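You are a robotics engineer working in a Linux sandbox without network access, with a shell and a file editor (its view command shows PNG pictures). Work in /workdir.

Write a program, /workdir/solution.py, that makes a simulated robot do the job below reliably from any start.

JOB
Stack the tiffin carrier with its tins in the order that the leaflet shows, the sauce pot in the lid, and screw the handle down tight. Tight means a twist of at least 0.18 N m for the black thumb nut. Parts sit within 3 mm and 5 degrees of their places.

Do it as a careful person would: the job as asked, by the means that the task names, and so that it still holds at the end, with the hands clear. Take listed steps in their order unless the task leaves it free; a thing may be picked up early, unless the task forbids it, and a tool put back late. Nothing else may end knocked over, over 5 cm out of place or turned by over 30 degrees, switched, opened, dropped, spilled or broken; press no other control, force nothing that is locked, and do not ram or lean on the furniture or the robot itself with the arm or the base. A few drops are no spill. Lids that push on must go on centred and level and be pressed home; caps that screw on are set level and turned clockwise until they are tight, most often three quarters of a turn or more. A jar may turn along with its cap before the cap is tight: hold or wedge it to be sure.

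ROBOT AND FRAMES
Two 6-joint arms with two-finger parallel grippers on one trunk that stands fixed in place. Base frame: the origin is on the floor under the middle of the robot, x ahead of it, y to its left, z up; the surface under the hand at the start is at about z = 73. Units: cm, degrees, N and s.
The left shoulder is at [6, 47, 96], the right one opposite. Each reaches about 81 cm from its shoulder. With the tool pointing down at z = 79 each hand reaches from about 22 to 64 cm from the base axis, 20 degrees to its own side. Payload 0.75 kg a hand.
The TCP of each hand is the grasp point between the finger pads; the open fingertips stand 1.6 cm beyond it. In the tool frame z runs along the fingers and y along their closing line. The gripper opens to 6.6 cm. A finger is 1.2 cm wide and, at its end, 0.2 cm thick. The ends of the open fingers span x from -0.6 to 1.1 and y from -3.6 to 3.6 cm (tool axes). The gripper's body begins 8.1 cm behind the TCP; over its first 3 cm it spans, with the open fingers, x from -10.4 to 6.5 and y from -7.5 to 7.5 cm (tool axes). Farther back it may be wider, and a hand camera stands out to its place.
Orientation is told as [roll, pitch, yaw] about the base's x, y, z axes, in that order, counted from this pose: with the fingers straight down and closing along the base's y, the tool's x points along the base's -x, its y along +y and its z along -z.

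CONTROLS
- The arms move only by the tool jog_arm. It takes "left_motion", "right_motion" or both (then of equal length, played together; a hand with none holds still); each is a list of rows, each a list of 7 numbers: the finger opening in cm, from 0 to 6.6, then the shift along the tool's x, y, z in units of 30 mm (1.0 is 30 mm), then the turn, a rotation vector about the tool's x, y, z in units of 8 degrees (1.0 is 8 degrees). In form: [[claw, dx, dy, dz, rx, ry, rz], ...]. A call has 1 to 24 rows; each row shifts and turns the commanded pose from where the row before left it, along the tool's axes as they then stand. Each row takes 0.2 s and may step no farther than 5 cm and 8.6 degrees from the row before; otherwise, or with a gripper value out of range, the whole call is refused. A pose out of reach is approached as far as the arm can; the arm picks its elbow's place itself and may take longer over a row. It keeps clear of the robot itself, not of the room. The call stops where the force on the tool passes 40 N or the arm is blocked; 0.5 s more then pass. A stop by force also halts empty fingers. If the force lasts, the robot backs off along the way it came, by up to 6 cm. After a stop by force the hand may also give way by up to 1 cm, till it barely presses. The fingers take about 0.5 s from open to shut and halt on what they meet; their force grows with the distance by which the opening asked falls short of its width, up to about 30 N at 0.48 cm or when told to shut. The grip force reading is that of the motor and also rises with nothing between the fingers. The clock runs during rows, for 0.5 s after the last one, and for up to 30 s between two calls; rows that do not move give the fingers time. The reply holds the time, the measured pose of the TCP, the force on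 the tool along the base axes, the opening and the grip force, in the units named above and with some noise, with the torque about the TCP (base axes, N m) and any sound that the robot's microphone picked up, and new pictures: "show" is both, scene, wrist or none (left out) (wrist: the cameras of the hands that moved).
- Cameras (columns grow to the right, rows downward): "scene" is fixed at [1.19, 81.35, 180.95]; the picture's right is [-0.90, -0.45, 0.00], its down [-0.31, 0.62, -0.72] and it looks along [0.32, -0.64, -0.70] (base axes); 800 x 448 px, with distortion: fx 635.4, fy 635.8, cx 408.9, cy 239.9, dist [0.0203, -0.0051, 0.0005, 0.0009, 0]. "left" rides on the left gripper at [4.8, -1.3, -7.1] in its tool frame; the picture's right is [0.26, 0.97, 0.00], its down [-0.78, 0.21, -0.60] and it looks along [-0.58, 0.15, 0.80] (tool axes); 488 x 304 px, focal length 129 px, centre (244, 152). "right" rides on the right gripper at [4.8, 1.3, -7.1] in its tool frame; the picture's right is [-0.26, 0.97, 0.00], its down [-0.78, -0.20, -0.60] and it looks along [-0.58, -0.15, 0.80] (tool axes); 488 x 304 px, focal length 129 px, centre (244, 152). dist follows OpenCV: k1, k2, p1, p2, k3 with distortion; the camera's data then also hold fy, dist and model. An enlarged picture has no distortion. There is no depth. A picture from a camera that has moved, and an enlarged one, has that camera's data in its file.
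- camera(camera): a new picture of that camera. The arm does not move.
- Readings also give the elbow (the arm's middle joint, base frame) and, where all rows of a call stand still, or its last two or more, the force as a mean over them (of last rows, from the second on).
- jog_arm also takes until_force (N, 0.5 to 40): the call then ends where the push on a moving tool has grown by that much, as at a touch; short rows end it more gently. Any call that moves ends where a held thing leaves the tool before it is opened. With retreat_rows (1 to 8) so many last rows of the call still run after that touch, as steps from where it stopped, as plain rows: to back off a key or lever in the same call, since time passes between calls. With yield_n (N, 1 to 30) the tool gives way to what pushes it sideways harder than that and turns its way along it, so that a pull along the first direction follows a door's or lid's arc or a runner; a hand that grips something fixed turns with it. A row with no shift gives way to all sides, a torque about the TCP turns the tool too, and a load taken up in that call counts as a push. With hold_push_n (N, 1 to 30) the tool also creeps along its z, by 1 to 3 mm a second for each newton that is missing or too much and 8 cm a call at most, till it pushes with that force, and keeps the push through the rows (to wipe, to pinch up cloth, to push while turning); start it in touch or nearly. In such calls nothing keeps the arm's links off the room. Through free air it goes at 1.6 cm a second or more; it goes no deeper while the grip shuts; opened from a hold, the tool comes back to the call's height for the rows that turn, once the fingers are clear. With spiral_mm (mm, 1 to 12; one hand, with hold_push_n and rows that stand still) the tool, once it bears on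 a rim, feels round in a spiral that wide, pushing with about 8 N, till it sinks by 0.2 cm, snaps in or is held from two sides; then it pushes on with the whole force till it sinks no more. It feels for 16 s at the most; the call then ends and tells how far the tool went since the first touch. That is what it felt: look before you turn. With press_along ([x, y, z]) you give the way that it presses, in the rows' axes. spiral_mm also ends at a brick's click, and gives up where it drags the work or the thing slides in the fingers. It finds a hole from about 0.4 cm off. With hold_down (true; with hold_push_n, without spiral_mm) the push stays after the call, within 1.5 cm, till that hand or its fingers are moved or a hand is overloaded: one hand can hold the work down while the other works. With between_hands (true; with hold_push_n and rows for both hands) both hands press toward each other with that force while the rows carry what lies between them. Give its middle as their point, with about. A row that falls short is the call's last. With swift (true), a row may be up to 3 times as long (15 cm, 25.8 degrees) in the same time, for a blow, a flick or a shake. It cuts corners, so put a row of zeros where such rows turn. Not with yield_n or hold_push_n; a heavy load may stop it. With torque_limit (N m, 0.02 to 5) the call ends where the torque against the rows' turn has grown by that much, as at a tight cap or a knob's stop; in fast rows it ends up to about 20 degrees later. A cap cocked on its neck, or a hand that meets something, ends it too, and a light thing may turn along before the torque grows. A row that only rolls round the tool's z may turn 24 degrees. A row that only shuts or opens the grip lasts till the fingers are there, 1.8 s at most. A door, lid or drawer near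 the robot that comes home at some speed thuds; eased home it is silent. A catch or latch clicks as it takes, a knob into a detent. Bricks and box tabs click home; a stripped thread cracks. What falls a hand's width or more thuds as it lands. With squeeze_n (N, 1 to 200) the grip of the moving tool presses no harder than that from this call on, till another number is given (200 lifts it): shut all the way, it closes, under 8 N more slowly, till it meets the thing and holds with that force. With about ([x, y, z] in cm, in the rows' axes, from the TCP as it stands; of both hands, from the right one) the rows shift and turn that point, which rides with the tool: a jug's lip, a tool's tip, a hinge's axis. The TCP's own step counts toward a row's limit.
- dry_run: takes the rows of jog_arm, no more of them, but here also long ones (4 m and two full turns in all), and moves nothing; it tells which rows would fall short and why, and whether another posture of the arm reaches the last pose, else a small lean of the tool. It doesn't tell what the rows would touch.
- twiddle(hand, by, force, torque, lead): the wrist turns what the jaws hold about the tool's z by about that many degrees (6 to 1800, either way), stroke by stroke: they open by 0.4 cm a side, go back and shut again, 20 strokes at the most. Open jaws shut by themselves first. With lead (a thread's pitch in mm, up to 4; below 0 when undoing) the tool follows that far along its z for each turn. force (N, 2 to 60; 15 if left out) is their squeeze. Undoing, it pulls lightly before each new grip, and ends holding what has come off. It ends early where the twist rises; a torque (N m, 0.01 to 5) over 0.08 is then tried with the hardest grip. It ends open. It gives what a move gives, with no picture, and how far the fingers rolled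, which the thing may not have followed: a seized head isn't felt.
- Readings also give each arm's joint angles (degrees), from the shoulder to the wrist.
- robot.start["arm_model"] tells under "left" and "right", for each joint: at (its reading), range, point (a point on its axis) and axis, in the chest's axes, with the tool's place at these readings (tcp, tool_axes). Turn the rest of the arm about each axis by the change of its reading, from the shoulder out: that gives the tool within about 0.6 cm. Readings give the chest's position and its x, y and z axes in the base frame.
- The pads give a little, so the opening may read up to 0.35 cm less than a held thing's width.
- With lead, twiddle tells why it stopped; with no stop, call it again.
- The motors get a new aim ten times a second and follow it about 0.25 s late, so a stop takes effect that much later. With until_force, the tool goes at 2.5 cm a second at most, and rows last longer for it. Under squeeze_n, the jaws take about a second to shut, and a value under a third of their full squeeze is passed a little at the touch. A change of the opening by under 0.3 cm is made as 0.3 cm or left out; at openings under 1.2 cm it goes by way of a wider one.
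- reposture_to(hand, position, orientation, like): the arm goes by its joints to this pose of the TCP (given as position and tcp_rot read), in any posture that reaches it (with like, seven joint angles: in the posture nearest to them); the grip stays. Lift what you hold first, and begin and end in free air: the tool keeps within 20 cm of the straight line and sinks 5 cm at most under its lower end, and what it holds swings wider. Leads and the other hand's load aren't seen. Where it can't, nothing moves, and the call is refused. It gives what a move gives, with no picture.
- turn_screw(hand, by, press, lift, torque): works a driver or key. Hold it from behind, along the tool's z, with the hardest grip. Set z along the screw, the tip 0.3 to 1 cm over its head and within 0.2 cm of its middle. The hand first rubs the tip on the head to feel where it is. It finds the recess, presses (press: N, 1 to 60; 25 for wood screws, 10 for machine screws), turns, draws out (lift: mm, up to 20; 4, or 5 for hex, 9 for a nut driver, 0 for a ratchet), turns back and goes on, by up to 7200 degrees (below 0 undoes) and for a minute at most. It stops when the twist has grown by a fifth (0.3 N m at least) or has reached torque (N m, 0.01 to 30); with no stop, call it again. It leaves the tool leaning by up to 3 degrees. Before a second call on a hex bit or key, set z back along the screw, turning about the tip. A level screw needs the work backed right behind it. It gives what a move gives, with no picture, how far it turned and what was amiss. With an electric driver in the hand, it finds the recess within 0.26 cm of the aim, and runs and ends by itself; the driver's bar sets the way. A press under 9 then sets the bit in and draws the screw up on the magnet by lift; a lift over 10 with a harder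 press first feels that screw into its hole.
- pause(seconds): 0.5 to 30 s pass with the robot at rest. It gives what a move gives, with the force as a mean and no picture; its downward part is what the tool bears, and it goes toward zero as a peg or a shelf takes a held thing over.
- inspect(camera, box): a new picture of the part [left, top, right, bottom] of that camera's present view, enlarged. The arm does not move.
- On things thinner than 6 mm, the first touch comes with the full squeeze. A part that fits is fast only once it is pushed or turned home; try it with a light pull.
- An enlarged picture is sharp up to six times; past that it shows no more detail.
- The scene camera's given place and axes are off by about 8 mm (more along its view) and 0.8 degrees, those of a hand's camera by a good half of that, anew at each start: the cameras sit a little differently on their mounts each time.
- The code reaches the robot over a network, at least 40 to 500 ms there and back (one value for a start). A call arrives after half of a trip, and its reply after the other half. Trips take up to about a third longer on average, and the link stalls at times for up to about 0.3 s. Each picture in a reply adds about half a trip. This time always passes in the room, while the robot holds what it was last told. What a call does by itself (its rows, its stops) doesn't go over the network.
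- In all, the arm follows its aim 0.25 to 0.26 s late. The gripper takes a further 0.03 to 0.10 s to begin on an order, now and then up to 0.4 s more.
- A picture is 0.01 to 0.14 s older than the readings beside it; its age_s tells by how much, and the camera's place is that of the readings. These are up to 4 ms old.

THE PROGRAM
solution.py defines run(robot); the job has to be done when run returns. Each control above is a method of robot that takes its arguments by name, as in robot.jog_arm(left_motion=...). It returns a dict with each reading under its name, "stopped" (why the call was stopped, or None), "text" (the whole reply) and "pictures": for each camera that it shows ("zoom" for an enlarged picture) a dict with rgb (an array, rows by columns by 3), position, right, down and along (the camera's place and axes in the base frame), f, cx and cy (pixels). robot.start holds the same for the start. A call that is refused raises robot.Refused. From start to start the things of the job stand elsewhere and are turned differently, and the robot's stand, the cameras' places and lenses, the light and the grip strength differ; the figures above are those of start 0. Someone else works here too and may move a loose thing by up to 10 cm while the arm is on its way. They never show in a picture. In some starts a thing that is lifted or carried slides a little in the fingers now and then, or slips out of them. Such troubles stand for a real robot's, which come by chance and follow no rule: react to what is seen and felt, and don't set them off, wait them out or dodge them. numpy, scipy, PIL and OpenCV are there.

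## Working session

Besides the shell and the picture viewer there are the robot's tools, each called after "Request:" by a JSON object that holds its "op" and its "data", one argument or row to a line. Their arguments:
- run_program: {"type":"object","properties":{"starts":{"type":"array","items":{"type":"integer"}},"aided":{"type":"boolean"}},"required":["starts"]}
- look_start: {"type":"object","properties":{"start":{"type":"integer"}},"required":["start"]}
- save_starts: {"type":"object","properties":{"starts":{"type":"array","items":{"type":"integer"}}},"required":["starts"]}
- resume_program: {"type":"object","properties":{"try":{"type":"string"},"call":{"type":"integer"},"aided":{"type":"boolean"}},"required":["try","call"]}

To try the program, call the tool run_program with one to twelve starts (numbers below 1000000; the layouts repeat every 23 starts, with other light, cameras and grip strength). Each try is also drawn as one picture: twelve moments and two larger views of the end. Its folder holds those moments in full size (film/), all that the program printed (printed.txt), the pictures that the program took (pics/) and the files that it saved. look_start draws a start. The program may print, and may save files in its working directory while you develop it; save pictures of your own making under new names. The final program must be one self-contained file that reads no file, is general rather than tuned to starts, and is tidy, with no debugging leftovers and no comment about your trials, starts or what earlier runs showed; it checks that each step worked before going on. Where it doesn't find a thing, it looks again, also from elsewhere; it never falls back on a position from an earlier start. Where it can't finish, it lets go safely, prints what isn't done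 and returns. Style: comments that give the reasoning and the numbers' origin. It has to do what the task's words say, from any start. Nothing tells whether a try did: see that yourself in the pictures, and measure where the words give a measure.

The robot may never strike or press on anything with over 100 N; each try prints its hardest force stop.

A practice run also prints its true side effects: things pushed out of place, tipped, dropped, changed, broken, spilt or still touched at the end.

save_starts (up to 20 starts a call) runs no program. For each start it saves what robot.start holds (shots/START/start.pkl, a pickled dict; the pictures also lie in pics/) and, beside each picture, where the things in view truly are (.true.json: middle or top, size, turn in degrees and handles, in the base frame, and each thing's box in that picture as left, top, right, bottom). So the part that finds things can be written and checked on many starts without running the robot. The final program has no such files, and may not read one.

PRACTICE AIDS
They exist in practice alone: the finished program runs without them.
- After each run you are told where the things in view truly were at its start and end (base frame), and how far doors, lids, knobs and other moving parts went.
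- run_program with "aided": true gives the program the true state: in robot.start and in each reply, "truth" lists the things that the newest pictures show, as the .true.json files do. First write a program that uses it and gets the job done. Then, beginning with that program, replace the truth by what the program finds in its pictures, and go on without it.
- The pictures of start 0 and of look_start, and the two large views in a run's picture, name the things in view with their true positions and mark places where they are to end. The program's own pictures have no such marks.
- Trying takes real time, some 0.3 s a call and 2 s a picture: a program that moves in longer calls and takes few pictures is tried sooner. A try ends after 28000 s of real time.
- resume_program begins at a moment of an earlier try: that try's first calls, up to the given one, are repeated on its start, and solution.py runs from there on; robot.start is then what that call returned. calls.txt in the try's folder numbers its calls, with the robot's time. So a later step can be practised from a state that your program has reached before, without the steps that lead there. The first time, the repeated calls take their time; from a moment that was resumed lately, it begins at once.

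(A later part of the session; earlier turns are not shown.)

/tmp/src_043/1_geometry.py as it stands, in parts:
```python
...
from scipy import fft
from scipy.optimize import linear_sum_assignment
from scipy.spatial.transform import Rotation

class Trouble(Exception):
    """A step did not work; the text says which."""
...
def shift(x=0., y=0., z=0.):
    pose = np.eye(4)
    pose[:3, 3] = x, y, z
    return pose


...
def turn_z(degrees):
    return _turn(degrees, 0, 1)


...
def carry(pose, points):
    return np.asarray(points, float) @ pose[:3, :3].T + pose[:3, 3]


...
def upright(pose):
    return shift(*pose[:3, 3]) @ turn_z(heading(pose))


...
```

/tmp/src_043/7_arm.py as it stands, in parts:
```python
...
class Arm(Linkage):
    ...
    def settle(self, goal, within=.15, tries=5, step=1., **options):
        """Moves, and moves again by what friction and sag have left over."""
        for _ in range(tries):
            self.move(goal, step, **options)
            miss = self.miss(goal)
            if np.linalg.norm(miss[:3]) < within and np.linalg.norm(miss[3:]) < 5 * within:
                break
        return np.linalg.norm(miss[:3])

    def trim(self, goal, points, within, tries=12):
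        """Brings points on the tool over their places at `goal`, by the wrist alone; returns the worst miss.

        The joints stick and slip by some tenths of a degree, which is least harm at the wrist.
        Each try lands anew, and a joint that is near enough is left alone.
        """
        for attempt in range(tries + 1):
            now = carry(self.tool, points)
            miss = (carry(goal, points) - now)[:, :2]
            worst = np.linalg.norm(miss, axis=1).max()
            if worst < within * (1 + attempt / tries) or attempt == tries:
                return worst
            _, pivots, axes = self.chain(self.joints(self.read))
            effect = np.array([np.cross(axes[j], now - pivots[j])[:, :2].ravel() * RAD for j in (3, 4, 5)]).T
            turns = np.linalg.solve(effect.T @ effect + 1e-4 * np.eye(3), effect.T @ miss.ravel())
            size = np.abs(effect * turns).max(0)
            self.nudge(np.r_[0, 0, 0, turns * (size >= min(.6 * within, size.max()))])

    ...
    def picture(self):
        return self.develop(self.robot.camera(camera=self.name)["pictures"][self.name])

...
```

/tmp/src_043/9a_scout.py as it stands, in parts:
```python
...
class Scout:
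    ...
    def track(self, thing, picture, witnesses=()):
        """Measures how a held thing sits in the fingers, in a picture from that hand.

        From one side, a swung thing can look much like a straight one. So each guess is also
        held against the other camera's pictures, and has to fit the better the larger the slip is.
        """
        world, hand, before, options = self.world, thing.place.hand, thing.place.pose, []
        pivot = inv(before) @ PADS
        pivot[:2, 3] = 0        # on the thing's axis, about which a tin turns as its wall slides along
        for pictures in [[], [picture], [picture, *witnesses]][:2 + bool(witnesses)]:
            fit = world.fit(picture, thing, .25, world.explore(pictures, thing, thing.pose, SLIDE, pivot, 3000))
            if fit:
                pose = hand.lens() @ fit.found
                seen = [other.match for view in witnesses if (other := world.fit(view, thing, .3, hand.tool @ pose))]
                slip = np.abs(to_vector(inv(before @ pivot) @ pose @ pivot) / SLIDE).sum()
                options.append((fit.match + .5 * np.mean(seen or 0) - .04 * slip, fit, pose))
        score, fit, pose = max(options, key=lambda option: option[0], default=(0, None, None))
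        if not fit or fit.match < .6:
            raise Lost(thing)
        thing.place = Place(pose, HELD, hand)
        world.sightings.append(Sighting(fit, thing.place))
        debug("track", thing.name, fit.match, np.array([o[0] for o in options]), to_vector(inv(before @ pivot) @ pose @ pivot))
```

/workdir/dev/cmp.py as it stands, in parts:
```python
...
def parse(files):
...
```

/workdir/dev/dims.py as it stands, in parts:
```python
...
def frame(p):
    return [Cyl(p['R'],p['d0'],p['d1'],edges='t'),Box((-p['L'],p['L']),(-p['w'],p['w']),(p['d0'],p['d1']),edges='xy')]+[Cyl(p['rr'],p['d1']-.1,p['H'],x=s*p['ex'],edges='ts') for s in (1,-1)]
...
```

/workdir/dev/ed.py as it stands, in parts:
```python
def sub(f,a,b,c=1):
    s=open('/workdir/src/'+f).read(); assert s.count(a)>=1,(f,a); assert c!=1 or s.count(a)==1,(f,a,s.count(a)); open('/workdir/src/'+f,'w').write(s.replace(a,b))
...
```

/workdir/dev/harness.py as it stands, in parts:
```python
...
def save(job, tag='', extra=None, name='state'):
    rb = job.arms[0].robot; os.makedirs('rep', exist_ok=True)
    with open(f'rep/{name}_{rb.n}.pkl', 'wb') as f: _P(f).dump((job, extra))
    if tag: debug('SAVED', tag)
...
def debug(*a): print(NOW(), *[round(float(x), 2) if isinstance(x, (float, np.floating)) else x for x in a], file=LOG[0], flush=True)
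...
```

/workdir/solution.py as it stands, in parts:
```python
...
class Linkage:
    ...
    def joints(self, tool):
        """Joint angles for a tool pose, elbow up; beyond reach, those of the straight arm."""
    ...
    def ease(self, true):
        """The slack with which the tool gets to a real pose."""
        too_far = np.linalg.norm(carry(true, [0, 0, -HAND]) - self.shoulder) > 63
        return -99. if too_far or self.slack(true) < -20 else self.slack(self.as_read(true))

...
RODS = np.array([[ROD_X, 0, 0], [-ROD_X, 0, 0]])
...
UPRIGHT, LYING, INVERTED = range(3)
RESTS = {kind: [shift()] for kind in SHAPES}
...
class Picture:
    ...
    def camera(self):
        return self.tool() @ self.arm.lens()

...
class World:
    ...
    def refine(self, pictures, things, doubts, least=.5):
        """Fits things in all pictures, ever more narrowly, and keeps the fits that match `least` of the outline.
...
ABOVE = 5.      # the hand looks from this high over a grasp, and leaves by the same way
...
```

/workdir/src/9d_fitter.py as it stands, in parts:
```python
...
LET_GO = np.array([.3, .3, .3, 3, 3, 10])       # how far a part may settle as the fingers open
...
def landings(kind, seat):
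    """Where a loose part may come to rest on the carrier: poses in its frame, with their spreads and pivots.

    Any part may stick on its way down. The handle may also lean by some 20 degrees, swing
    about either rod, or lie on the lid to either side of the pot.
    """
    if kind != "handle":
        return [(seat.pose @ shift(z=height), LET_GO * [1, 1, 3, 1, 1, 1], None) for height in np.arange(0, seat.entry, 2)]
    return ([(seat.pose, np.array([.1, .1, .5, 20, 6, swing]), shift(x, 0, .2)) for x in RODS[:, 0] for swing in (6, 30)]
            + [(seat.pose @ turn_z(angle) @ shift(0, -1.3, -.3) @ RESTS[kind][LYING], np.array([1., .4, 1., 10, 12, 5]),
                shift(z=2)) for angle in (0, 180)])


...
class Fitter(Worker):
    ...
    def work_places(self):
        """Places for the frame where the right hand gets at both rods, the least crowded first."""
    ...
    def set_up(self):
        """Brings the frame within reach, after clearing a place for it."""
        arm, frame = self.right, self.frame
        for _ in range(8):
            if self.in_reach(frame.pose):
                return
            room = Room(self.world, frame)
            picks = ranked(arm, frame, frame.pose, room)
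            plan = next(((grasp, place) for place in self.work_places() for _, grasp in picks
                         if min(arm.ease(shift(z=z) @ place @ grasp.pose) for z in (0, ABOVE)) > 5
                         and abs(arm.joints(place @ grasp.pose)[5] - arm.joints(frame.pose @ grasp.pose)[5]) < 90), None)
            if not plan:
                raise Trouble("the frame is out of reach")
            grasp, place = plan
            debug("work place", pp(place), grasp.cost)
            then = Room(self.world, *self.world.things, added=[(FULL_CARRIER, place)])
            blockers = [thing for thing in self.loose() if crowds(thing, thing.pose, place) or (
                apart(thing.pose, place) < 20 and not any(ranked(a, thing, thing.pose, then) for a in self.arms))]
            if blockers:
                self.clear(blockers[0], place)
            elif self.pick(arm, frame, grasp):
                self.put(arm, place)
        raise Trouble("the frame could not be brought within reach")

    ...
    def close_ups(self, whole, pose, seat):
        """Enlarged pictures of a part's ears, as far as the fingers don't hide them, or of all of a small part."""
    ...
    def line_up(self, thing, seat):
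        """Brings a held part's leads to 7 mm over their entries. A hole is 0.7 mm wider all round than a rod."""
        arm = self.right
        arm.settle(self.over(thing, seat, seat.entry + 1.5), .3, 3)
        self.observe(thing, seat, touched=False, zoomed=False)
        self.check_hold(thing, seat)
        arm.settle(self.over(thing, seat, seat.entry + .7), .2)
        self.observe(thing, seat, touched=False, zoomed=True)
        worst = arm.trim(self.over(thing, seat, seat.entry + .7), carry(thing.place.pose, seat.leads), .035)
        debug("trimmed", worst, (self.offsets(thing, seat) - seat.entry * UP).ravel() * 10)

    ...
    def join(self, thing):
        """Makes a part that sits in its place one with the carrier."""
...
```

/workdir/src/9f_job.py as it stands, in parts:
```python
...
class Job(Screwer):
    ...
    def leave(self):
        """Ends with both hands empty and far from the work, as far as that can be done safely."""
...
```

```bash
cd /workdir; cat src/9e_nuts.py src/9f_job.py
```

```text
# ---------------------------------------------------------------------------
# Screwing the handle down. The lid rocks on the top tin's rim, so a nut that is
# tightened alone tips it: both are first run down till they touch, then tightened.
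# ---------------------------------------------------------------------------

ON_ROD = np.array([.3, .3, .3, .05, .05, .05])      # a nut's doubts once the rod holds it upright
STROKE, PITCH = 150., .1        # the last joint rolls from minus to plus this much; the thread is M6 x 1
THREAD = .65    # a nut's thread takes hold this far above the handle
FINGERTIPS = .95    # above a nut's underside: on its body, and 1 cm clear of the handle's grip all round
HOLDING = 9     # N: more than the arm's friction as it rises, less than it takes to tip the full carrier
SLACK = .08     # the first nut stops this far above the handle; the second goes on till it is snug
SNUG = .15      # N m: well over the 0.05 that a free nut takes
ENOUGH = .21    # N m: the 0.18 asked for, and the 0.03 by which a reading strays
TIGHT = .26     # N m: as far beyond that as the carrier stands without turning along


class Screwer(Fitter):
    def gauge(self, nut, seat):
        """How far a nut on its rod is above the handle."""
        world = self.world
        side, own = self.look(touched=False)
        zooms = self.close_ups(side, nut.pose, seat)
        poses = [self.frame.pose @ seat.pose @ shift(z=height) for height in np.arange(0, seat.entry, .4)]
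        fits = [fit for pose in poses for zoom in zooms if (fit := world.fit(zoom, nut, .4, pose))]
        best = max(fits, key=lambda fit: fit.match, default=None)
        if not best or best.match < .55:
            raise Lost(nut)
        match, pose = best.match, upright(best.picture.camera() @ best.found)
        nut.place = Place(pose, ON_ROD)
        matches = world.refine(zooms + self.close_ups(own, pose, seat), [nut, self.frame], (.2, .1), .3)
        debug("gauge", match, np.array(matches), pp(self.frame.pose), self.offsets(nut, seat)[0] * 10)
        return self.offsets(nut, seat)[0, 2]

    def over_nut(self, pose, height=0.):
        """The upright tool, turned as it is now, with its fingers round a nut or some way above."""
        level = turn_z(heading(self.right.tool @ DOWN)) @ DOWN
        return shift(*pose[:3, 3] + (FINGERTIPS + 1.6 + height) * UP) @ level

    def take_nut(self, pose):
        arm, goal = self.right, self.over_nut(pose)
        arm.claw = 3.8
        arm.settle(shift(z=1.5) @ goal, .2, 3)
        arm.settle(goal, .12, 3, .5)
        arm.trim(goal, [[0, 0, 1.]], .05, 4)
        debug("take nut", arm.miss(goal), arm.force)
        arm.grip(0, squeeze_n=FIRM)
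        if not 2.2 < arm.gap < 2.9:
            raise Trouble("the fingers missed a nut on its rod")

    def let_go_of_nut(self):
        """Open fingers would catch on the handle's grip as the wrist winds back, so they rise above it."""
        self.withdraw(self.right, 3.4, 3)

    def handle_stayed(self):
        """Until a nut holds it down, a jolt can make the light handle hop and come down leaning or off its rods."""
        handle, seat = self.part["handle"], self.seat["handle"]
        self.detach(handle)
        if not self.caught(handle):
            raise Lost(handle)
        if self.on_carrier(handle):
            self.observe(handle, seat, touched=False, zoomed=True)
            if self.sits(handle, seat):
                self.join(handle)
        return handle in self.fitted

    def run_down(self, nut, seat):
        """Turns a threaded nut down to the handle. It slides freely to about 6 mm above it.

        A gauging is good to half a millimetre and the lead of a stroke is exact, so each
        of the last few gaugings, less the lead since, is a vote on the nut's height.
        """
        arm, votes = self.right, np.zeros(0)
        slack = SLACK if nut.name == "nut 1" else -SLACK
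        for _ in range(16):
            arm.roll(-STROKE)
            votes = np.r_[votes[-4:], self.gauge(nut, seat)]
            height = np.median(votes)
            if height < slack + .02:
                return
            self.take_nut(nut.pose)
            turn = min(360 * (height - slack) / PITCH, 2 * STROKE)
            free = arm.roll(turn - STROKE, 13, torque_limit=SNUG)
            votes -= (arm.joints(arm.read)[5] + STROKE) / 360 * PITCH
            debug("stroke", arm.reply["stopped"], arm.joints(arm.read)[5], arm.reply["right_ft_torque"], arm.force, votes * 10)
            self.let_go_of_nut()
            if (turn < 2 * STROKE) if free else (height < .3):
                return
        raise Trouble(f"{nut.name} does not run down its rod")

    def screw_on(self, nut, seat):
        """Takes a nut that is on its rod down to the handle, unless the handle has to be seen to first."""
        if nut.place.hand:
            self.slide_down(nut, seat, .8)
            nut.place = Place(upright(nut.pose), ON_ROD)
            self.let_go_of_nut()
        self.travel(self.right, self.over_nut(nut.pose, 3))
        if self.handle_stayed():
            self.run_down(nut, seat)
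            self.join(nut)

    def take_off(self, nut):
        """Undoes a nut, a stroke at a time, and puts it back on the board."""
        arm, seat = self.right, self.seat[nut.name]
        self.travel(arm, self.over_nut(nut.pose, 3))
        for _ in range(16):
            arm.roll(STROKE)
            height = self.gauge(nut, seat)
            self.take_nut(nut.pose)
            arm.roll(-STROKE, 13)
            if height > THREAD - PITCH and self.pull_free(nut, seat):
                return self.put_back(nut)
            self.let_go_of_nut()
        raise Trouble(f"{nut.name} does not come off")

    def pull_free(self, nut, seat):
        """Lifts a nut off its rod. One that still holds would lift the carrier, and is let down again."""
        arm, start, place = self.right, self.right.tool, nut.place
        nut.place = Place(inv(start) @ nut.pose, HELD, arm)
        for _ in range(8):
            arm.move(shift(z=.4) @ arm.tool, .2)
            debug("pull", arm.force)
            if arm.force[2] < -HOLDING:
                break
            if self.offsets(nut, seat)[0, 2] > seat.entry + .5:
                if self.observe(nut, seat, touched=True, zoomed=True)[0, 2] > seat.entry:
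                    return True
                break
        arm.settle(start, .15, 2, .2)
        nut.place = place
        return False

    def twist(self, turn):
        """Turns the wrist a little, and reads its twist at rest."""
        self.right.send([self.right.aim @ turn_z(turn)] * 4)
        return self.right.reply["right_ft_torque"][2]

    def stroke(self, drag):
        """Turns a nut in small steps, and returns the twist reached. Single readings stray, so two make one.

        The stroke ends early where the twist stays high without rising, as when the carrier
        turns along, and where the fingers close further, as they do when they walk off the nut.
        """
        arm, twists, best, gap = self.right, [0.], 0., self.right.gap
        while (arm.joints(arm.aim)[5] < STROKE and best < TIGHT and np.sum(np.greater(twists, ENOUGH)) < 8
               and arm.gap > gap - .13):
            twists.append(self.twist(8 if twists[-1] < .1 else 4) - drag)
            best = max(best, np.mean(twists[-2:]))
        debug("twists", drag, np.array(twists), arm.force, arm.gap)
        self.twist(-2)      # unwinds the wrist, so that it doesn't jump as the fingers open
        return best

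    def tighten(self, seat):
        """Tightens a nut that is near the handle, and returns the twist that it has borne."""
        arm, frame = self.right, self.frame
        arm.claw = 3.8
        self.travel(arm, self.over_nut(frame.pose @ seat.pose, 3.5))
        self.watch()
        self.confirm(frame, self.left.picture())
        for _ in range(8):
            arm.roll(-STROKE)
            drag = np.mean([self.twist(2) for _ in range(4)])       # the wrist's own friction, in the air
            zooms = [zoom for whole in self.look(False) for zoom in self.close_ups(whole, frame.pose @ seat.pose, seat)]
            self.world.refine(zooms, [frame], (.2, .1), .3)
            debug("tighten", pp(frame.pose))
            self.take_nut(frame.pose @ seat.pose)
            twist = self.stroke(drag)
            self.let_go_of_nut()
            stayed = self.confirm(frame, self.left.picture())
            if twist >= (TIGHT if stayed else ENOUGH):
                return twist
        raise Trouble("a nut does not come tight")


# ---------------------------------------------------------------------------
# The job: its steps in order, and what is done when one of them goes wrong
# ---------------------------------------------------------------------------

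class Job(Screwer):
    def __init__(self, robot):
        super().__init__(robot)
        self.troubles = (Trouble, robot.Refused)
        self.missing = []       # things that are not where they were believed to be
        self.finished = False

    def do(self):
        self.persist(self.survey)
        self.seat = seats(self.persist(self.read_leaflet))
        for _ in range(2 * len(self.seat)):     # a part may have to be fitted anew
            if self.unfitted():
                self.persist(self.fit_next)
                save(self, "installed " + " ".join(part.name for part in self.fitted[-1:]))
        if self.unfitted():
            raise Trouble("the parts keep coming out of place")
        # Tightening one nut rocks the lid and may ease the other, so the first is tried again at the end.
        twists = {name: self.persist(self.tighten, self.seat[name]) for name in ("nut 2", "nut 1", "nut 2")}
        self.finished = True
        print("The carrier is stacked; its nuts have borne", " and ".join(f"{t:.2f}" for t in twists.values()), "N m.")

    def unfitted(self):
        return [self.part[name] for name in self.seat if self.part[name] not in self.fitted]

    def fit_next(self):
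        """Takes the next part to its seat, from the table or from where it has stuck on the carrier."""
        thing = self.unfitted()[0]
        if not self.on_carrier(thing):
            if not self.fitted:     # only the bare frame is light enough to be carried by a rod
                self.set_up()
            self.clear_rods(thing)
            self.fetch(thing)
            seat = self.approach(thing)
            if thing.name == "nut 1" and not self.handle_stayed():
                return self.put_back(thing)
            self.thread(thing, seat)
        (self.screw_on if thing.kind == "nut" else self.bed)(thing, self.seat[thing.name])

    def bed(self, thing, seat):
        """Gets a part that is on the carrier to sit."""
        arm = self.right
        for _ in range(4):
            if thing.place.hand:
                self.lower(thing, seat)
            offsets = self.observe(thing, seat, touched=False, zoomed=True)
            if self.sits(thing, seat):
                return self.join(thing)
            guided = thing.kind != "pot" and np.abs(offsets[:, :2]).max() < .6      # by the rods
            if not guided and self.clear_rods(thing):
                continue
            arm.claw = thing.grasp.opening
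            if thing.kind == "handle":      # fingers that close from wide open take up to 18 degrees of its lean out
                arm.claw, lean = OPEN, np.clip(np.arctan2(*thing.pose[2, 1:3]) / RAD, -18, 18)
                thing.place = Place(shift(z=-abs(np.sin(lean * RAD))) @ thing.pose @ turn_x(-lean), HELD)
            self.travel(arm, shift(z=3) @ thing.pose @ thing.grasp.pose)
            self.close_on(arm, thing, thing.grasp)
            if not guided:
                arm.move(shift(z=seat.entry + 1.5 - offsets[:, 2].min()) @ arm.tool, .3, until_force=BINDING)
                self.thread(thing, seat)
        raise Trouble(f"the {thing.name} does not sit in its place")

    def clear_rods(self, thing):
        """Takes off the nuts that would keep a part from going on. True if there were any."""
        nuts = [nut for nut in self.part.values()
                if nut.kind == "nut" != thing.kind and (nut in self.fitted or self.on_carrier(nut))]
        for nut in nuts:
            if nut in self.fitted:
                self.detach(nut)
            self.take_off(nut)
        return bool(nuts)

    def persist(self, step, *arguments):
        """Tries a step several times, with the hands emptied and the scene looked over in between."""
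        for attempt in range(6):
            try:
                if attempt:
                    self.empty_hands()
                    self.find_missing()
                return step(*arguments)
            except self.troubles as trouble:
                print("Trouble:", trouble)
                debug("TROUBLE", traceback.format_exc())
                if isinstance(trouble, Lost) and trouble.thing not in self.missing:
                    self.missing.append(trouble.thing)
        raise Trouble("six tries at one step have failed")

    def lift_clear(self, arm, thing):
        """Lifts a held thing off the rods or the board. False if it is fast there, as a nut on its rod may be."""
        if not self.on_carrier(thing):
            arm.move(shift(z=2) @ arm.tool, .5)
            return True
        rise = self.frame.pose[2, 3] + ROD_TOP - thing.pose[2, 3]
        if thing.kind != "nut" or rise < .4:
            with contextlib.suppress(Stopped):
                arm.move(shift(z=max(rise, 0) + 2) @ arm.tool, .5, until_force=BINDING)
                return True
        return False

    def empty_hands(self):
        """Puts back what a hand still holds and can lift; otherwise the hand opens and rises."""
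        for arm in self.arms:
            thing = self.load(arm)
            if thing:
                arm.grip(0)
                if arm.gap > EMPTY and self.lift_clear(arm, thing):
                    self.put_back(thing)
                    continue
                thing.place = Place(thing.pose, LOOSE)
                self.missing += [thing] * (thing not in self.missing)
            self.withdraw(arm, min(max(arm.gap + 1, arm.claw), OPEN), 3)

    def find_missing(self):
        """A part that was last known on the carrier, or over it, is first looked for there."""
        for thing in sorted(self.missing, key=lambda thing: thing is not self.frame):
            aloft = thing is not self.frame and thing.grasp and thing.pose[2, 3] > BOARD_TOP + .5 and (
                apart(thing.pose, self.frame.pose) < 12)
            if aloft:
                above, self.right.claw = carry(self.frame.pose, (ROD_TOP + 9) * UP), OPEN
                self.travel(self.right, shift(*above) @ turn_z(bearing(self.right, above)) @ DOWN)
            if not (aloft and self.caught(thing)):
                self.seek(thing)
            self.missing.remove(thing)

    def leave(self):
        """Ends with both hands empty and far from the work, as far as that can be done safely."""
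        if not self.finished:
            with contextlib.suppress(*self.troubles):
                self.empty_hands()
            parts = self.unfitted() if self.seat else [part for part in self.part.values() if part is not self.frame]
            print("Not done:", *(f"fitting the {part.name}," for part in parts), "tightening the nuts.")
        for arm in self.arms[::-1]:
            with contextlib.suppress(*self.troubles):
                if self.world.things[1:]:
                    self.park(arm)


def run(robot):
    job = Job(robot)
    try:
        job.do()
    except Trouble as trouble:
        print("Giving up:", trouble)
    job.leave()
```

```bash
cd /workdir; cp -r src /tmp/src_050; cat > dev/clean.py <<'EOF'
"""Builds the clean file from src: drops debug()/save() statements, then lints it."""
import ast, glob, re, sys, collections
parts = [open(f).read().strip('\n') for f in sorted(glob.glob('/workdir/src/[1-9]*.py'))]
text = '\n\n\n'.join(parts) + '\n'
lines = text.split('\n')
drop = set()
for node in ast.walk(ast.parse(text)):
    if isinstance(node, ast.Expr) and isinstance(node.value, ast.Call) and getattr(node.value.func, 'id', '') in ('debug', 'save'):
        drop |= set(range(node.lineno - 1, node.end_lineno))
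text = '\n'.join(l for i, l in enumerate(lines) if i not in drop)
out = sys.argv[1] if len(sys.argv) > 1 else '/workdir/final.py'
open(out, 'w').write(text)
tree = ast.parse(text)
loads = collections.Counter(n.id for n in ast.walk(tree) if isinstance(n, ast.Name) and isinstance(n.ctx, ast.Load))
attrs = collections.Counter(n.attr for n in ast.walk(tree) if isinstance(n, ast.Attribute) and isinstance(n.ctx, ast.Load))
for n in ast.walk(tree):
    if isinstance(n, (ast.FunctionDef, ast.ClassDef)) and not loads[n.name] and not attrs[n.name] and n.name not in ('run', '__init__'):
        print('unused def', n.name, n.lineno)
    if isinstance(n, ast.Attribute) and isinstance(n.ctx, ast.Store) and not attrs[n.attr]: print('unused attr', n.attr, n.lineno)
    if isinstance(n, ast.FunctionDef):
        ld = {m.id for m in ast.walk(n) if isinstance(m, ast.Name) and isinstance(m.ctx, ast.Load)}
        ld |= {m.target.id for m in ast.walk(n) if isinstance(m, ast.AugAssign) and isinstance(m.target, ast.Name)}
        for m in ast.walk(n):
            if isinstance(m, ast.Name) and isinstance(m.ctx, ast.Store) and m.id not in ld and m.id != '_': print('unused local', n.name, m.id, m.lineno)
        for a in n.args.args:
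            if a.arg not in ld and a.arg != 'self': print('unused arg', n.name, a.arg, n.lineno)
for n in tree.body:
    if isinstance(n, ast.Assign):
        for m in ast.walk(n):
            if isinstance(m, ast.Name) and isinstance(m.ctx, ast.Store) and not loads[m.id] and m.id != '_': print('unused global', m.id)
    if isinstance(n, (ast.Import, ast.ImportFrom)):
        for a in n.names:
            if not loads[a.asname or a.name]: print('unused import', a.name)
import builtins
stores = {n.id for n in ast.walk(tree) if isinstance(n, ast.Name) and isinstance(n.ctx, ast.Store)} | {n.name for n in ast.walk(tree) if isinstance(n, (ast.FunctionDef, ast.ClassDef, ast.ExceptHandler))} | {a.arg for a in ast.walk(tree) if isinstance(a, ast.arg)} | {a.asname or a.name for a in ast.walk(tree) if isinstance(a, ast.alias)}
print('undefined', [k for k in loads if k not in stores and not hasattr(builtins, k)])
for i, l in enumerate(text.split('\n'), 1):
    if len(l) > 120: print('long', i, len(l))
    if l != l.rstrip(): print('trailing', i)
print(len(text.split('\n')), 'lines')
EOF
python dev/clean.py; grep -n "settle(" final.py | grep -v "^\d*:\s*arm.settle" | grep "= .*settle\|if .*settle\|return .*settle"; grep -n "trim(" final.py; cat dev/ed.py
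```

```text
unused arg lines eye 277
unused local track score 1447
unused local line_up worst 1926
unused local gauge matches 2057
unused local gauge match 2055
unused import linear_sum_assignment
undefined []
long 1758 123
long 1759 121
long 1811 121
2340 lines
1038:    def trim(self, goal, points, within, tries=12):
1926:        worst = arm.trim(self.over(thing, seat, seat.entry + .7), carry(thing.place.pose, seat.leads), .035)
2070:        arm.trim(goal, [[0, 0, 1.]], .05, 4)
def sub(f,a,b,c=1):
    s=open('/workdir/src/'+f).read(); assert s.count(a)>=1,(f,a); assert c!=1 or s.count(a)==1,(f,a,s.count(a)); open('/workdir/src/'+f,'w').write(s.replace(a,b))
def cut(f,a,b,new):
    s=open('/workdir/src/'+f).read(); i=s.index(a); j=s.index(b,i+1) if b else len(s); open('/workdir/src/'+f,'w').write(s[:i]+new+s[j:])grep: warning: stray \ before d
```

```bash
cd /workdir; cat > /tmp/e.py <<'EOF'
exec(open('/workdir/dev/ed.py').read())
sub('1_geometry.py', "from scipy.optimize import linear_sum_assignment\n", "")
sub('9a_scout.py', "        score, fit, pose = max(options", "        _, fit, pose = max(options")
sub('9d_fitter.py', "        worst = arm.trim(", "        arm.trim(")
sub('9d_fitter.py', 'debug("trimmed", worst, ', 'debug("trimmed", ')
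sub('7_arm.py', """by the wrist alone; returns the worst miss.""", """by the wrist alone.""")
sub('7_arm.py', """        for attempt in range(tries + 1):
            now = carry(self.tool, points)
            miss = (carry(goal, points) - now)[:, :2]
            worst = np.linalg.norm(miss, axis=1).max()
            if worst < within * (1 + attempt / tries) or attempt == tries:
                return worst
""", """        for attempt in range(tries):
            now = carry(self.tool, points)
            miss = (carry(goal, points) - now)[:, :2]
            if np.linalg.norm(miss, axis=1).max() < within * (1 + attempt / tries):
                return
""")
sub('7_arm.py', """                break
        return np.linalg.norm(miss[:3])
""", """                return
""")
sub('9e_nuts.py', """        match, pose = best.match, upright(best.picture.camera() @ best.found)
""", """        pose = upright(best.picture.camera() @ best.found)
""")
sub('9e_nuts.py', """        matches = world.refine(zooms + self.close_ups(own, pose, seat), [nut, self.frame], (.2, .1), .3)
        debug("gauge", match, np.array(matches), pp""", """        world.refine(zooms + self.close_ups(own, pose, seat), [nut, self.frame], (.2, .1), .3)
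        debug("gauge", best.match, pp""")
sub('9d_fitter.py', """        return [(seat.pose @ shift(z=height), LET_GO * [1, 1, 3, 1, 1, 1], None) for height in np.arange(0, seat.entry, 2)]
    return ([(seat.pose, np.array([.1, .1, .5, 20, 6, swing]), shift(x, 0, .2)) for x in RODS[:, 0] for swing in (6, 30)]
            + [(seat.pose @ turn_z(angle) @ shift(0, -1.3, -.3) @ RESTS[kind][LYING], np.array([1., .4, 1., 10, 12, 5]),
                shift(z=2)) for angle in (0, 180)])
""", """        return [(seat.pose @ shift(z=z), LET_GO * [1, 1, 3, 1, 1, 1], None) for z in np.arange(0, seat.entry, 2)]
    standing = [(seat.pose, np.array([.1, .1, .5, 20, 6, swing]), shift(x, 0, .2))
                for x in RODS[:, 0] for swing in (6, 30)]
    lying = [(seat.pose @ turn_z(angle) @ shift(0, -1.3, -.3) @ RESTS[kind][LYING],
              np.array([1., .4, 1., 10, 12, 5]), shift(z=2)) for angle in (0, 180)]
    return standing + lying
""")
sub('9d_fitter.py', """            plan = next(((grasp, place) for place in self.work_places() for _, grasp in picks
                         if min(arm.ease(shift(z=z) @ place @ grasp.pose) for z in (0, ABOVE)) > 5
                         and abs(arm.joints(place @ grasp.pose)[5] - arm.joints(frame.pose @ grasp.pose)[5]) < 90), None)
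            if not plan:
                raise Trouble("the frame is out of reach")
            grasp, place = plan
""", """            plans = ((grasp, place) for place in self.work_places() for _, grasp in picks
                     if min(arm.ease(shift(z=z) @ place @ grasp.pose) for z in (0, ABOVE)) > 5
                     and abs(arm.joints(place @ grasp.pose)[5] - arm.joints(frame.pose @ grasp.pose)[5]) < 90)
            grasp, place = next(plans, (None, None))
            if not grasp:
                raise Trouble("the frame is out of reach")
""")
sub('9f_job.py', """        self.troubles = (Trouble, robot.Refused)
""", """        self.troubles = (Trouble, robot.Refused, ValueError)        # the last: a fit with nothing to go by
""")
sub('9f_job.py', """    except Trouble as trouble:
        print("Giving up:", trouble)
    job.leave()""", """    except Trouble as trouble:
        print("Giving up:", trouble)
    finally:
        job.leave()""")
EOF
python /tmp/e.py; python dev/clean.py; grep -n "rows = \[\[self.claw, \*" final.py | awk '{print length($0)}'; bash dev/mk.sh util.py full.py; python -c "import ast;ast.parse(open('solution.py').read())"
```

```text
unused arg lines eye 276
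undefined []
2340 lines
124
```

Request:
{"op": "run_program", "data": {
  "starts": [120,121,122,123,124,125,126,127,128,129,130,131]
}}

```text
start 120: the program ran to its end; ended at 1310 s after 969 calls; force stops 0; side effects: none; picture: runs/051_start120/film.png
truly, at the start (base frame, cm): green enamel tin middle [38.0, -26.8, 75.6], turned -90.0 degrees; red enamel tin middle [53.5, 14.2, 75.6], turned -90.0 degrees; white enamel tin middle [53.5, -26.8, 75.6], turned -90.0 degrees; yellow enamel tin middle [32.9, 17.9, 75.6], turned 98.0 degrees; carrier lid middle [51.8, 36.0, 74.6], turned -157.0 degrees; orange sauce pot middle [37.8, 34.1, 75.1], turned -163.0 degrees; carrier handle middle [51.4, -48.8, 76.4], turned -21.0 degrees; black thumb nut middle [37.8, -45.9, 74.8], turned 65.0 degrees; black thumb nut middle [32.9, -45.1, 74.8], turned -177.0 degrees; blue prep board middle [44.5, -6.3, 73.4], turned -90.0 degrees; carrier frame middle [47.5, -6.3, 83.0], turned -90.0 degrees
truly, at the end (base frame, cm): green enamel tin middle [43.5, -12.9, 76.3], turned -60.0 degrees; red enamel tin middle [43.5, -12.9, 79.9], turned -60.0 degrees; white enamel tin middle [43.6, -12.9, 83.5], turned 120.0 degrees; yellow enamel tin middle [43.5, -12.9, 87.1], turned -60.0 degrees; carrier lid middle [43.5, -12.9, 89.7], turned 120.0 degrees; orange sauce pot middle [43.5, -12.8, 90.7], turned 115.0 degrees; carrier handle middle [43.4, -12.8, 92.3], turned 120.0 degrees; black thumb nut middle [47.2, -19.2, 91.2], turned -142.0 degrees; black thumb nut middle [39.8, -6.5, 91.2], turned 99.0 degrees
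Trouble: the pot is not where it was
The carrier is stacked; its nuts have borne 0.32 and 0.27 N m.
calls 969 real 2238 sim 1309.6

start 121: the program ran to its end; ended at 1456 s after 1079 calls; force stops 0; side effects: none; picture: runs/051_start121/film.png
truly, at the start (base frame, cm): green enamel tin middle [33.0, -26.8, 75.6], turned -90.0 degrees; red enamel tin middle [48.4, 12.5, 75.6], turned -93.0 degrees; white enamel tin middle [48.3, -29.3, 75.6], turned 71.0 degrees; yellow enamel tin middle [27.5, 6.5, 75.6], turned 89.0 degrees; carrier lid middle [50.4, 32.7, 74.6], turned 23.0 degrees; orange sauce pot middle [28.1, 30.1, 75.1], turned -90.0 degrees; carrier handle middle [42.0, -49.3, 76.4], turned -15.0 degrees; black thumb nut middle [26.9, -40.5, 74.8], turned 151.0 degrees; black thumb nut middle [39.8, -42.9, 74.8], turned 132.0 degrees; carrier frame middle [42.5, -6.3, 83.0], turned -90.0 degrees; blue prep board middle [39.5, -6.3, 73.4], turned -90.0 degrees; tiffin leaflet middle [70.7, -7.9, 86.3], turned -87.0 degrees
truly, at the end (base frame, cm): green enamel tin middle [43.0, -13.9, 76.3], turned 122.0 degrees; red enamel tin middle [42.9, -14.0, 79.9], turned -58.0 degrees; white enamel tin middle [42.9, -13.9, 83.5], turned -58.0 degrees; yellow enamel tin middle [42.9, -13.9, 87.1], turned -58.0 degrees; carrier lid middle [42.9, -13.9, 89.7], turned -58.0 degrees; orange sauce pot middle [42.9, -13.9, 90.7], turned -158.0 degrees; carrier handle middle [42.8, -14.0, 92.3], turned 122.0 degrees; black thumb nut middle [39.0, -7.6, 91.2], turned 124.0 degrees; black thumb nut middle [46.8, -20.2, 91.2], turned -72.0 degrees
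Trouble: the red tin has slid too far in the fingers
The carrier is stacked; its nuts have borne 0.33 and 0.27 N m.
calls 1079 real 2467 sim 1456.1

start 122: the program ran to its end; ended at 1854 s after 1247 calls; force stops 0; side effects: none; picture: runs/051_start122/film.png
truly, at the start (base frame, cm): green enamel tin middle [28.7, -32.9, 75.6], turned -157.0 degrees; red enamel tin middle [42.5, 9.8, 75.6], turned 146.0 degrees; white enamel tin middle [48.5, -31.8, 75.6], turned -90.0 degrees; yellow enamel tin middle [25.8, -12.8, 75.6], turned 85.0 degrees; carrier lid middle [40.5, 33.5, 74.5], turned -5.0 degrees; orange sauce pot middle [33.5, 23.4, 75.1], turned -95.0 degrees; carrier handle middle [48.2, -51.9, 76.4], turned 166.0 degrees; black thumb nut middle [35.7, -52.3, 74.8], turned 158.0 degrees; black thumb nut middle [39.9, -45.1, 74.8], turned 35.0 degrees; carrier frame middle [42.5, -11.3, 83.0], turned -90.0 degrees; blue prep board middle [39.5, -11.3, 73.4], turned -90.0 degrees
truly, at the end (base frame, cm): green enamel tin middle [41.5, -15.2, 76.3], turned -62.0 degrees; red enamel tin middle [41.5, -15.3, 79.9], turned -62.0 degrees; white enamel tin middle [41.4, -15.3, 83.5], turned 118.0 degrees; yellow enamel tin middle [41.5, -15.3, 87.1], turned -62.0 degrees; carrier lid middle [41.4, -15.3, 89.7], turned -62.0 degrees; orange sauce pot middle [41.4, -15.3, 90.7], turned 6.0 degrees; carrier handle middle [41.4, -15.2, 92.3], turned -62.0 degrees; black thumb nut middle [38.0, -8.7, 91.2], turned 119.0 degrees; black thumb nut middle [44.9, -21.8, 91.2], turned -119.0 degrees
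Trouble: the red tin has slid too far in the fingers
Trouble: the right arm stopped: stopped in row 6 (right hand): the held thing left the tool; the commanded pose is now the measured one
Trouble: the frame is not where it was
The carrier is stacked; its nuts have borne 0.38 and 0.26 N m.
calls 1247 real 2847 sim 1854.3

start 123: the program ran to its end; ended at 1418 s after 1035 calls; force stops 0; side effects: none; picture: runs/051_start123/film.png
truly, at the start (base frame, cm): green enamel tin middle [30.9, -12.1, 75.6], turned -112.0 degrees; red enamel tin middle [53.5, 14.2, 75.6], turned -90.0 degrees; white enamel tin middle [50.5, -30.6, 75.6], turned 43.0 degrees; yellow enamel tin middle [38.0, 14.2, 75.6], turned -90.0 degrees; carrier lid middle [51.6, 37.0, 74.6], turned -23.0 degrees; orange sauce pot middle [27.6, 9.0, 75.1], turned -14.0 degrees; carrier handle middle [37.4, -52.2, 76.1], turned -143.0 degrees; black thumb nut middle [25.7, -31.5, 74.3], turned -90.0 degrees; black thumb nut middle [53.5, -48.4, 74.8], turned -32.0 degrees; carrier frame middle [47.5, -6.3, 83.0], turned -90.0 degrees; blue prep board middle [44.5, -6.3, 73.4], turned -90.0 degrees; tiffin leaflet middle [73.5, -13.2, 86.3], turned -92.0 degrees
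truly, at the end (base frame, cm): green enamel tin middle [44.3, -14.8, 76.3], turned -61.0 degrees; red enamel tin middle [44.3, -14.8, 79.9], turned -61.0 degrees; white enamel tin middle [44.4, -14.8, 83.5], turned -61.0 degrees; yellow enamel tin middle [44.4, -14.8, 87.1], turned -61.0 degrees; carrier lid middle [44.4, -14.7, 89.7], turned 119.0 degrees; orange sauce pot middle [44.3, -14.7, 90.7], turned -23.0 degrees; carrier handle middle [44.3, -14.8, 92.3], turned -61.0 degrees; black thumb nut middle [48.0, -21.2, 91.2], turned -115.0 degrees; black thumb nut middle [40.8, -8.3, 91.2], turned -130.0 degrees
Trouble: the right arm stopped: stopped in row 8 (right hand): the held thing left the tool; the commanded pose is now the measured one
Trouble: the right arm stopped: stopped in row 5 (right hand): the held thing left the tool; the commanded pose is now the measured one
The carrier is stacked; its nuts have borne 0.38 and 0.26 N m.
calls 1035 real 2212 sim 1418.4

start 124: the program ran to its end; ended at 1315 s after 1039 calls; force stops 0; side effects: none; picture: runs/051_start124/film.png
truly, at the start (base frame, cm): green enamel tin middle [34.4, -26.8, 75.6], turned -94.0 degrees; red enamel tin middle [53.5, 14.2, 75.6], turned -90.0 degrees; white enamel tin middle [43.7, -51.1, 75.5], turned 1.0 degrees; yellow enamel tin middle [33.3, -1.1, 75.6], turned 96.0 degrees; carrier lid middle [46.5, 35.2, 74.6], turned 100.0 degrees; orange sauce pot middle [30.4, 29.1, 75.1], turned 98.0 degrees; carrier handle middle [51.3, -34.5, 76.4], turned 73.0 degrees; black thumb nut middle [44.2, -30.1, 74.8], turned 21.0 degrees; black thumb nut middle [31.3, -51.2, 74.1], turned 26.0 degrees; blue prep board middle [44.5, -6.3, 73.4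], turned -90.0 degrees; carrier frame middle [47.5, -6.3, 83.0], turned -90.0 degrees
truly, at the end (base frame, cm): green enamel tin middle [42.0, -15.8, 76.3], turned -58.0 degrees; red enamel tin middle [42.1, -15.8, 79.9], turned 122.0 degrees; white enamel tin middle [42.0, -15.8, 83.5], turned 122.0 degrees; yellow enamel tin middle [42.0, -15.8, 87.1], turned 122.0 degrees; carrier lid middle [42.0, -15.8, 89.7], turned -58.0 degrees; orange sauce pot middle [42.0, -15.8, 90.7], turned 54.0 degrees; carrier handle middle [42.0, -15.8, 92.3], turned 122.0 degrees; black thumb nut middle [38.1, -9.5, 91.2], turned 28.0 degrees; black thumb nut middle [46.0, -22.0, 91.2], turned -12.0 degrees
Trouble: the right arm stopped: stopped in row 2 (right hand): the held thing left the tool; the commanded pose is now the measured one
The carrier is stacked; its nuts have borne 0.27 and 0.26 N m.
calls 1039 real 2189 sim 1315.0

start 125: the program ran to its end; ended at 1705 s after 1098 calls; force stops 0; side effects: none; picture: runs/051_start125/film.png
truly, at the start (base frame, cm): green enamel tin middle [48.0, -26.8, 75.6], turned -90.0 degrees; red enamel tin middle [61.0, 15.2, 75.6], turned -89.0 degrees; white enamel tin middle [63.5, -26.8, 75.6], turned -90.0 degrees; yellow enamel tin middle [43.1, 16.4, 75.6], turned -52.0 degrees; carrier lid middle [62.4, 37.9, 74.6], turned -13.0 degrees; orange sauce pot middle [38.6, 32.5, 75.1], turned -111.0 degrees; carrier handle middle [57.9, -47.1, 76.1], turned -103.0 degrees; black thumb nut middle [68.4, -47.0, 74.8], turned -25.0 degrees; black thumb nut middle [35.0, -41.4, 74.3], turned 90.0 degrees; blue prep board middle [54.5, -6.3, 73.4], turned -90.0 degrees; carrier frame middle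 [57.5, -6.3, 83.0], turned -90.0 degrees
truly, at the end (base frame, cm): green enamel tin middle [46.5, -15.4, 76.3], turned -62.0 degrees; red enamel tin middle [46.4, -15.3, 79.9], turned -62.0 degrees; white enamel tin middle [46.5, -15.4, 83.5], turned -62.0 degrees; yellow enamel tin middle [46.4, -15.3, 87.1], turned -62.0 degrees; carrier lid middle [46.4, -15.3, 89.7], turned 118.0 degrees; orange sauce pot middle [46.4, -15.3, 90.7], turned -135.0 degrees; carrier handle middle [46.4, -15.3, 92.3], turned -62.0 degrees; black thumb nut middle [42.9, -8.8, 91.2], turned 170.0 degrees; black thumb nut middle [49.9, -21.8, 91.2], turned -154.0 degrees
The carrier is stacked; its nuts have borne 0.29 and 0.27 N m.
calls 1098 real 2557 sim 1705.0

start 126: the program ran to its end; ended at 1490 s after 994 calls; force stops 0; side effects: none; picture: runs/051_start126/film.png
truly, at the start (base frame, cm): green enamel tin middle [26.5, -22.8, 75.6], turned -103.0 degrees; red enamel tin middle [49.2, 11.5, 75.6], turned 85.0 degrees; white enamel tin middle [48.5, -31.8, 75.6], turned -90.0 degrees; yellow enamel tin middle [33.0, 9.2, 75.6], turned -90.0 degrees; carrier lid middle [53.3, 31.9, 74.6], turned -108.0 degrees; orange sauce pot middle [35.4, 26.2, 75.1], turned 111.0 degrees; carrier handle middle [52.0, -49.1, 76.4], turned 156.0 degrees; black thumb nut middle [28.0, -49.5, 74.8], turned -81.0 degrees; black thumb nut middle [23.9, -38.8, 74.8], turned -130.0 degrees; carrier frame middle [42.5, -11.3, 83.0], turned -90.0 degrees; blue prep board middle [39.5, -11.3, 73.4], turned -90.0 degrees; tiffin leaflet middle [72.2, -6.2, 86.3], turned -79.0 degrees
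truly, at the end (base frame, cm): green enamel tin middle [41.4, -15.3, 76.3], turned 123.0 degrees; red enamel tin middle [41.3, -15.3, 79.9], turned 123.0 degrees; white enamel tin middle [41.3, -15.3, 83.5], turned 123.0 degrees; yellow enamel tin middle [41.4, -15.3, 87.1], turned 123.0 degrees; carrier lid middle [41.3, -15.3, 89.7], turned -57.0 degrees; orange sauce pot middle [41.3, -15.3, 90.7], turned -177.0 degrees; carrier handle middle [41.3, -15.3, 92.3], turned -57.0 degrees; black thumb nut middle [37.4, -9.0, 91.2], turned -37.0 degrees; black thumb nut middle [45.4, -21.5, 91.2], turned -162.0 degrees
The carrier is stacked; its nuts have borne 0.28 and 0.27 N m.
calls 994 real 2525 sim 1489.5

start 127: the program ran to its end; ended at 1597 s after 1084 calls; force stops 1, the hardest at 40 N; side effects: none; picture: runs/051_start127/film.png
truly, at the start (base frame, cm): green enamel tin middle [40.3, -30.2, 75.6], turned 83.0 degrees; red enamel tin middle [58.5, 14.2, 75.6], turned -90.0 degrees; white enamel tin middle [56.3, -44.8, 75.6], turned 89.0 degrees; yellow enamel tin middle [40.5, 15.5, 75.6], turned -172.0 degrees; carrier lid middle [53.3, 34.1, 74.6], turned 116.0 degrees; orange sauce pot middle [33.2, 35.6, 75.1], turned 89.0 degrees; carrier handle middle [40.7, -53.1, 74.0], turned 1.0 degrees; black thumb nut middle [35.7, -10.9, 74.8], turned 37.0 degrees; black thumb nut middle [62.4, -21.2, 74.8], turned 149.0 degrees; blue prep board middle [49.5, -6.3, 73.4], turned -90.0 degrees; carrier frame middle [52.5, -6.3, 83.0], turned -90.0 degrees
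truly, at the end (base frame, cm): green enamel tin middle [48.2, -17.3, 76.3], turned 110.0 degrees; red enamel tin middle [48.3, -17.2, 79.9], turned -71.0 degrees; white enamel tin middle [48.2, -17.3, 83.5], turned 110.0 degrees; yellow enamel tin middle [48.3, -17.3, 87.1], turned 109.0 degrees; carrier lid middle [48.3, -17.2, 89.7], turned 109.0 degrees; orange sauce pot middle [48.2, -17.2, 90.7], turned 56.0 degrees; carrier handle middle [48.2, -17.2, 92.3], turned 109.0 degrees; black thumb nut middle [50.7, -24.2, 91.2], turned -129.0 degrees; black thumb nut middle [45.8, -10.3, 91.2], turned 0.0 degrees
Trouble: the green tin is not where it was
Trouble: the right arm stopped: stopped in row 1 (right hand): the force on the tool passed its limit at 40 N (the readings are from after the stop); the commanded pose is now the measured one
The carrier is stacked; its nuts have borne 0.26 and 0.26 N m.
calls 1084 real 2583 sim 1597.1

start 128: the program ran to its end; ended at 1395 s after 973 calls; force stops 0; side effects: none; picture: runs/051_start128/film.png
truly, at the start (base frame, cm): green enamel tin middle [32.0, -47.2, 75.6], turned 111.0 degrees; red enamel tin middle [53.5, 4.2, 75.6], turned -90.0 degrees; white enamel tin middle [53.5, -36.8, 75.6], turned -90.0 degrees; yellow enamel tin middle [33.2, 4.1, 75.6], turned 80.0 degrees; carrier lid middle [52.9, 24.0, 74.6], turned 26.0 degrees; orange sauce pot middle [28.4, 28.5, 74.9], turned -161.0 degrees; carrier handle middle [60.2, -55.1, 76.4], turned -74.0 degrees; black thumb nut middle [49.8, -59.9, 74.8], turned 58.0 degrees; black thumb nut middle [27.9, -30.2, 74.8], turned 33.0 degrees; blue prep board middle [44.5, -16.3, 73.4], turned -90.0 degrees; carrier frame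 middle [47.5, -16.3, 83.0], turned -90.0 degrees
truly, at the end (base frame, cm): green enamel tin middle [46.3, -17.0, 76.3], turned -68.0 degrees; red enamel tin middle [46.3, -17.0, 79.9], turned -68.0 degrees; white enamel tin middle [46.3, -17.0, 83.5], turned -68.0 degrees; yellow enamel tin middle [46.3, -16.9, 87.1], turned 112.0 degrees; carrier lid middle [46.4, -16.9, 89.7], turned -68.0 degrees; orange sauce pot middle [46.4, -16.9, 90.7], turned 78.0 degrees; carrier handle middle [46.3, -17.0, 92.3], turned -68.0 degrees; black thumb nut middle [49.2, -23.8, 91.2], turned 21.0 degrees; black thumb nut middle [43.6, -10.1, 91.2], turned 16.0 degrees
Trouble: the right arm stopped: stopped in row 4 (right hand): the held thing left the tool; the commanded pose is now the measured one
The carrier is stacked; its nuts have borne 0.41 and 0.28 N m.
calls 973 real 2328 sim 1395.0

start 129: the program ran to its end; ended at 1253 s after 946 calls; force stops 0; side effects: none; picture: runs/051_start129/film.png
truly, at the start (base frame, cm): green enamel tin middle [31.2, -19.1, 75.6], turned 96.0 degrees; red enamel tin middle [53.5, 14.2, 75.6], turned -90.0 degrees; white enamel tin middle [53.5, -26.8, 75.6], turned -90.0 degrees; yellow enamel tin middle [31.9, 10.9, 75.6], turned -115.0 degrees; carrier lid middle [58.4, 37.2, 74.6], turned -105.0 degrees; orange sauce pot middle [36.6, 27.1, 75.1], turned -156.0 degrees; carrier handle middle [57.0, -44.6, 76.4], turned 53.0 degrees; black thumb nut middle [45.9, -47.7, 74.8], turned -155.0 degrees; black thumb nut middle [39.9, -42.1, 74.8], turned 56.0 degrees; carrier frame middle [47.5, -6.3, 83.0], turned -90.0 degrees; blue prep board middle [44.5, -6.3, 73.4], turned -90.0 degrees
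truly, at the end (base frame, cm): green enamel tin middle [44.0, -14.0, 76.3], turned -64.0 degrees; red enamel tin middle [43.9, -13.9, 79.9], turned -64.0 degrees; white enamel tin middle [43.9, -13.9, 83.5], turned 116.0 degrees; yellow enamel tin middle [43.9, -13.9, 87.1], turned 116.0 degrees; carrier lid middle [43.9, -13.9, 89.7], turned 116.0 degrees; orange sauce pot middle [43.9, -13.8, 90.7], turned -176.0 degrees; carrier handle middle [43.9, -13.9, 92.3], turned 116.0 degrees; black thumb nut middle [40.7, -7.3, 91.2], turned 70.0 degrees; black thumb nut middle [47.2, -20.5, 91.2], turned -169.0 degrees
The carrier is stacked; its nuts have borne 0.39 and 0.26 N m.
calls 946 real 2152 sim 1252.5

start 130: the program ran to its end; ended at 1560 s after 1160 calls; force stops 0; side effects: none; picture: runs/051_start130/film.png
truly, at the start (base frame, cm): green enamel tin middle [38.0, -26.8, 75.6], turned -90.0 degrees; red enamel tin middle [43.8, 15.1, 75.6], turned 166.0 degrees; white enamel tin middle [53.5, -26.8, 75.6], turned -90.0 degrees; yellow enamel tin middle [35.0, -3.7, 75.6], turned -91.0 degrees; carrier lid middle [57.2, 35.7, 74.6], turned 78.0 degrees; orange sauce pot middle [28.2, 22.6, 75.1], turned -167.0 degrees; carrier handle middle [28.3, -28.5, 76.4], turned -87.0 degrees; black thumb nut middle [28.6, -44.0, 74.8], turned 135.0 degrees; black thumb nut middle [41.9, -48.8, 74.8], turned -8.0 degrees; carrier frame middle [47.5, -6.3, 83.0], turned -90.0 degrees; blue prep board middle [44.5, -6.3, 73.4], turned -90.0 degrees; tiffin leaflet middle [77.2, -12.7, 86.3], turned -94.0 degrees
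truly, at the end (base frame, cm): green enamel tin middle [44.7, -15.9, 76.3], turned 115.0 degrees; red enamel tin middle [44.8, -15.8, 79.9], turned 115.0 degrees; white enamel tin middle [44.7, -15.9, 83.5], turned -65.0 degrees; yellow enamel tin middle [44.7, -15.8, 87.1], turned -65.0 degrees; carrier lid middle [44.7, -15.8, 89.7], turned -65.0 degrees; orange sauce pot middle [44.8, -15.8, 90.7], turned 102.0 degrees; carrier handle middle [44.7, -15.8, 92.3], turned 115.0 degrees; black thumb nut middle [41.5, -9.2, 91.2], turned 56.0 degrees; black thumb nut middle [47.9, -22.5, 91.2], turned -180.0 degrees
Trouble: the white tin would not go on
The carrier is stacked; its nuts have borne 0.37 and 0.27 N m.
calls 1160 real 2730 sim 1560.4

start 131: the program ran to its end; ended at 1901 s after 1176 calls; force stops 0; side effects: none; picture: runs/051_start131/film.png
truly, at the start (base frame, cm): green enamel tin middle [37.9, -28.5, 75.6], turned 0.0 degrees; red enamel tin middle [53.5, 14.2, 75.6], turned -90.0 degrees; white enamel tin middle [53.5, -26.8, 75.6], turned -90.0 degrees; yellow enamel tin middle [32.5, 7.2, 75.6], turned -109.0 degrees; carrier lid middle [52.7, 35.1, 74.6], turned -49.0 degrees; orange sauce pot middle [31.8, 27.5, 75.1], turned 105.0 degrees; carrier handle middle [53.2, -43.8, 76.4], turned -176.0 degrees; black thumb nut middle [32.3, -37.7, 74.8], turned 28.0 degrees; black thumb nut middle [47.1, -52.1, 74.3], turned 167.0 degrees; carrier frame middle [47.5, -6.3, 83.0], turned -90.0 degrees; blue prep board middle [44.5, -6.3, 73.4], turned -90.0 degrees; tiffin leaflet middle [74.2, -10.0, 86.3], turned -91.0 degrees
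truly, at the end (base frame, cm): green enamel tin middle [42.8, -14.9, 76.3], turned -63.0 degrees; red enamel tin middle [42.8, -15.0, 79.9], turned -63.0 degrees; white enamel tin middle [42.7, -14.9, 83.5], turned 117.0 degrees; yellow enamel tin middle [42.8, -14.9, 87.1], turned 117.0 degrees; carrier lid middle [42.7, -14.9, 89.7], turned 117.0 degrees; orange sauce pot middle [42.6, -14.9, 90.7], turned 11.0 degrees; carrier handle middle [42.8, -14.9, 92.3], turned -63.0 degrees; black thumb nut middle [46.1, -21.5, 91.2], turned 4.0 degrees; black thumb nut middle [39.3, -8.4, 91.2], turned 88.0 degrees
Trouble: the right arm stopped: stopped in row 21 (right hand): the held thing left the tool; the commanded pose is now the measured one
The carrier is stacked; its nuts have borne 0.36 and 0.29 N m.
calls 1176 real 2926 sim 1900.9
```

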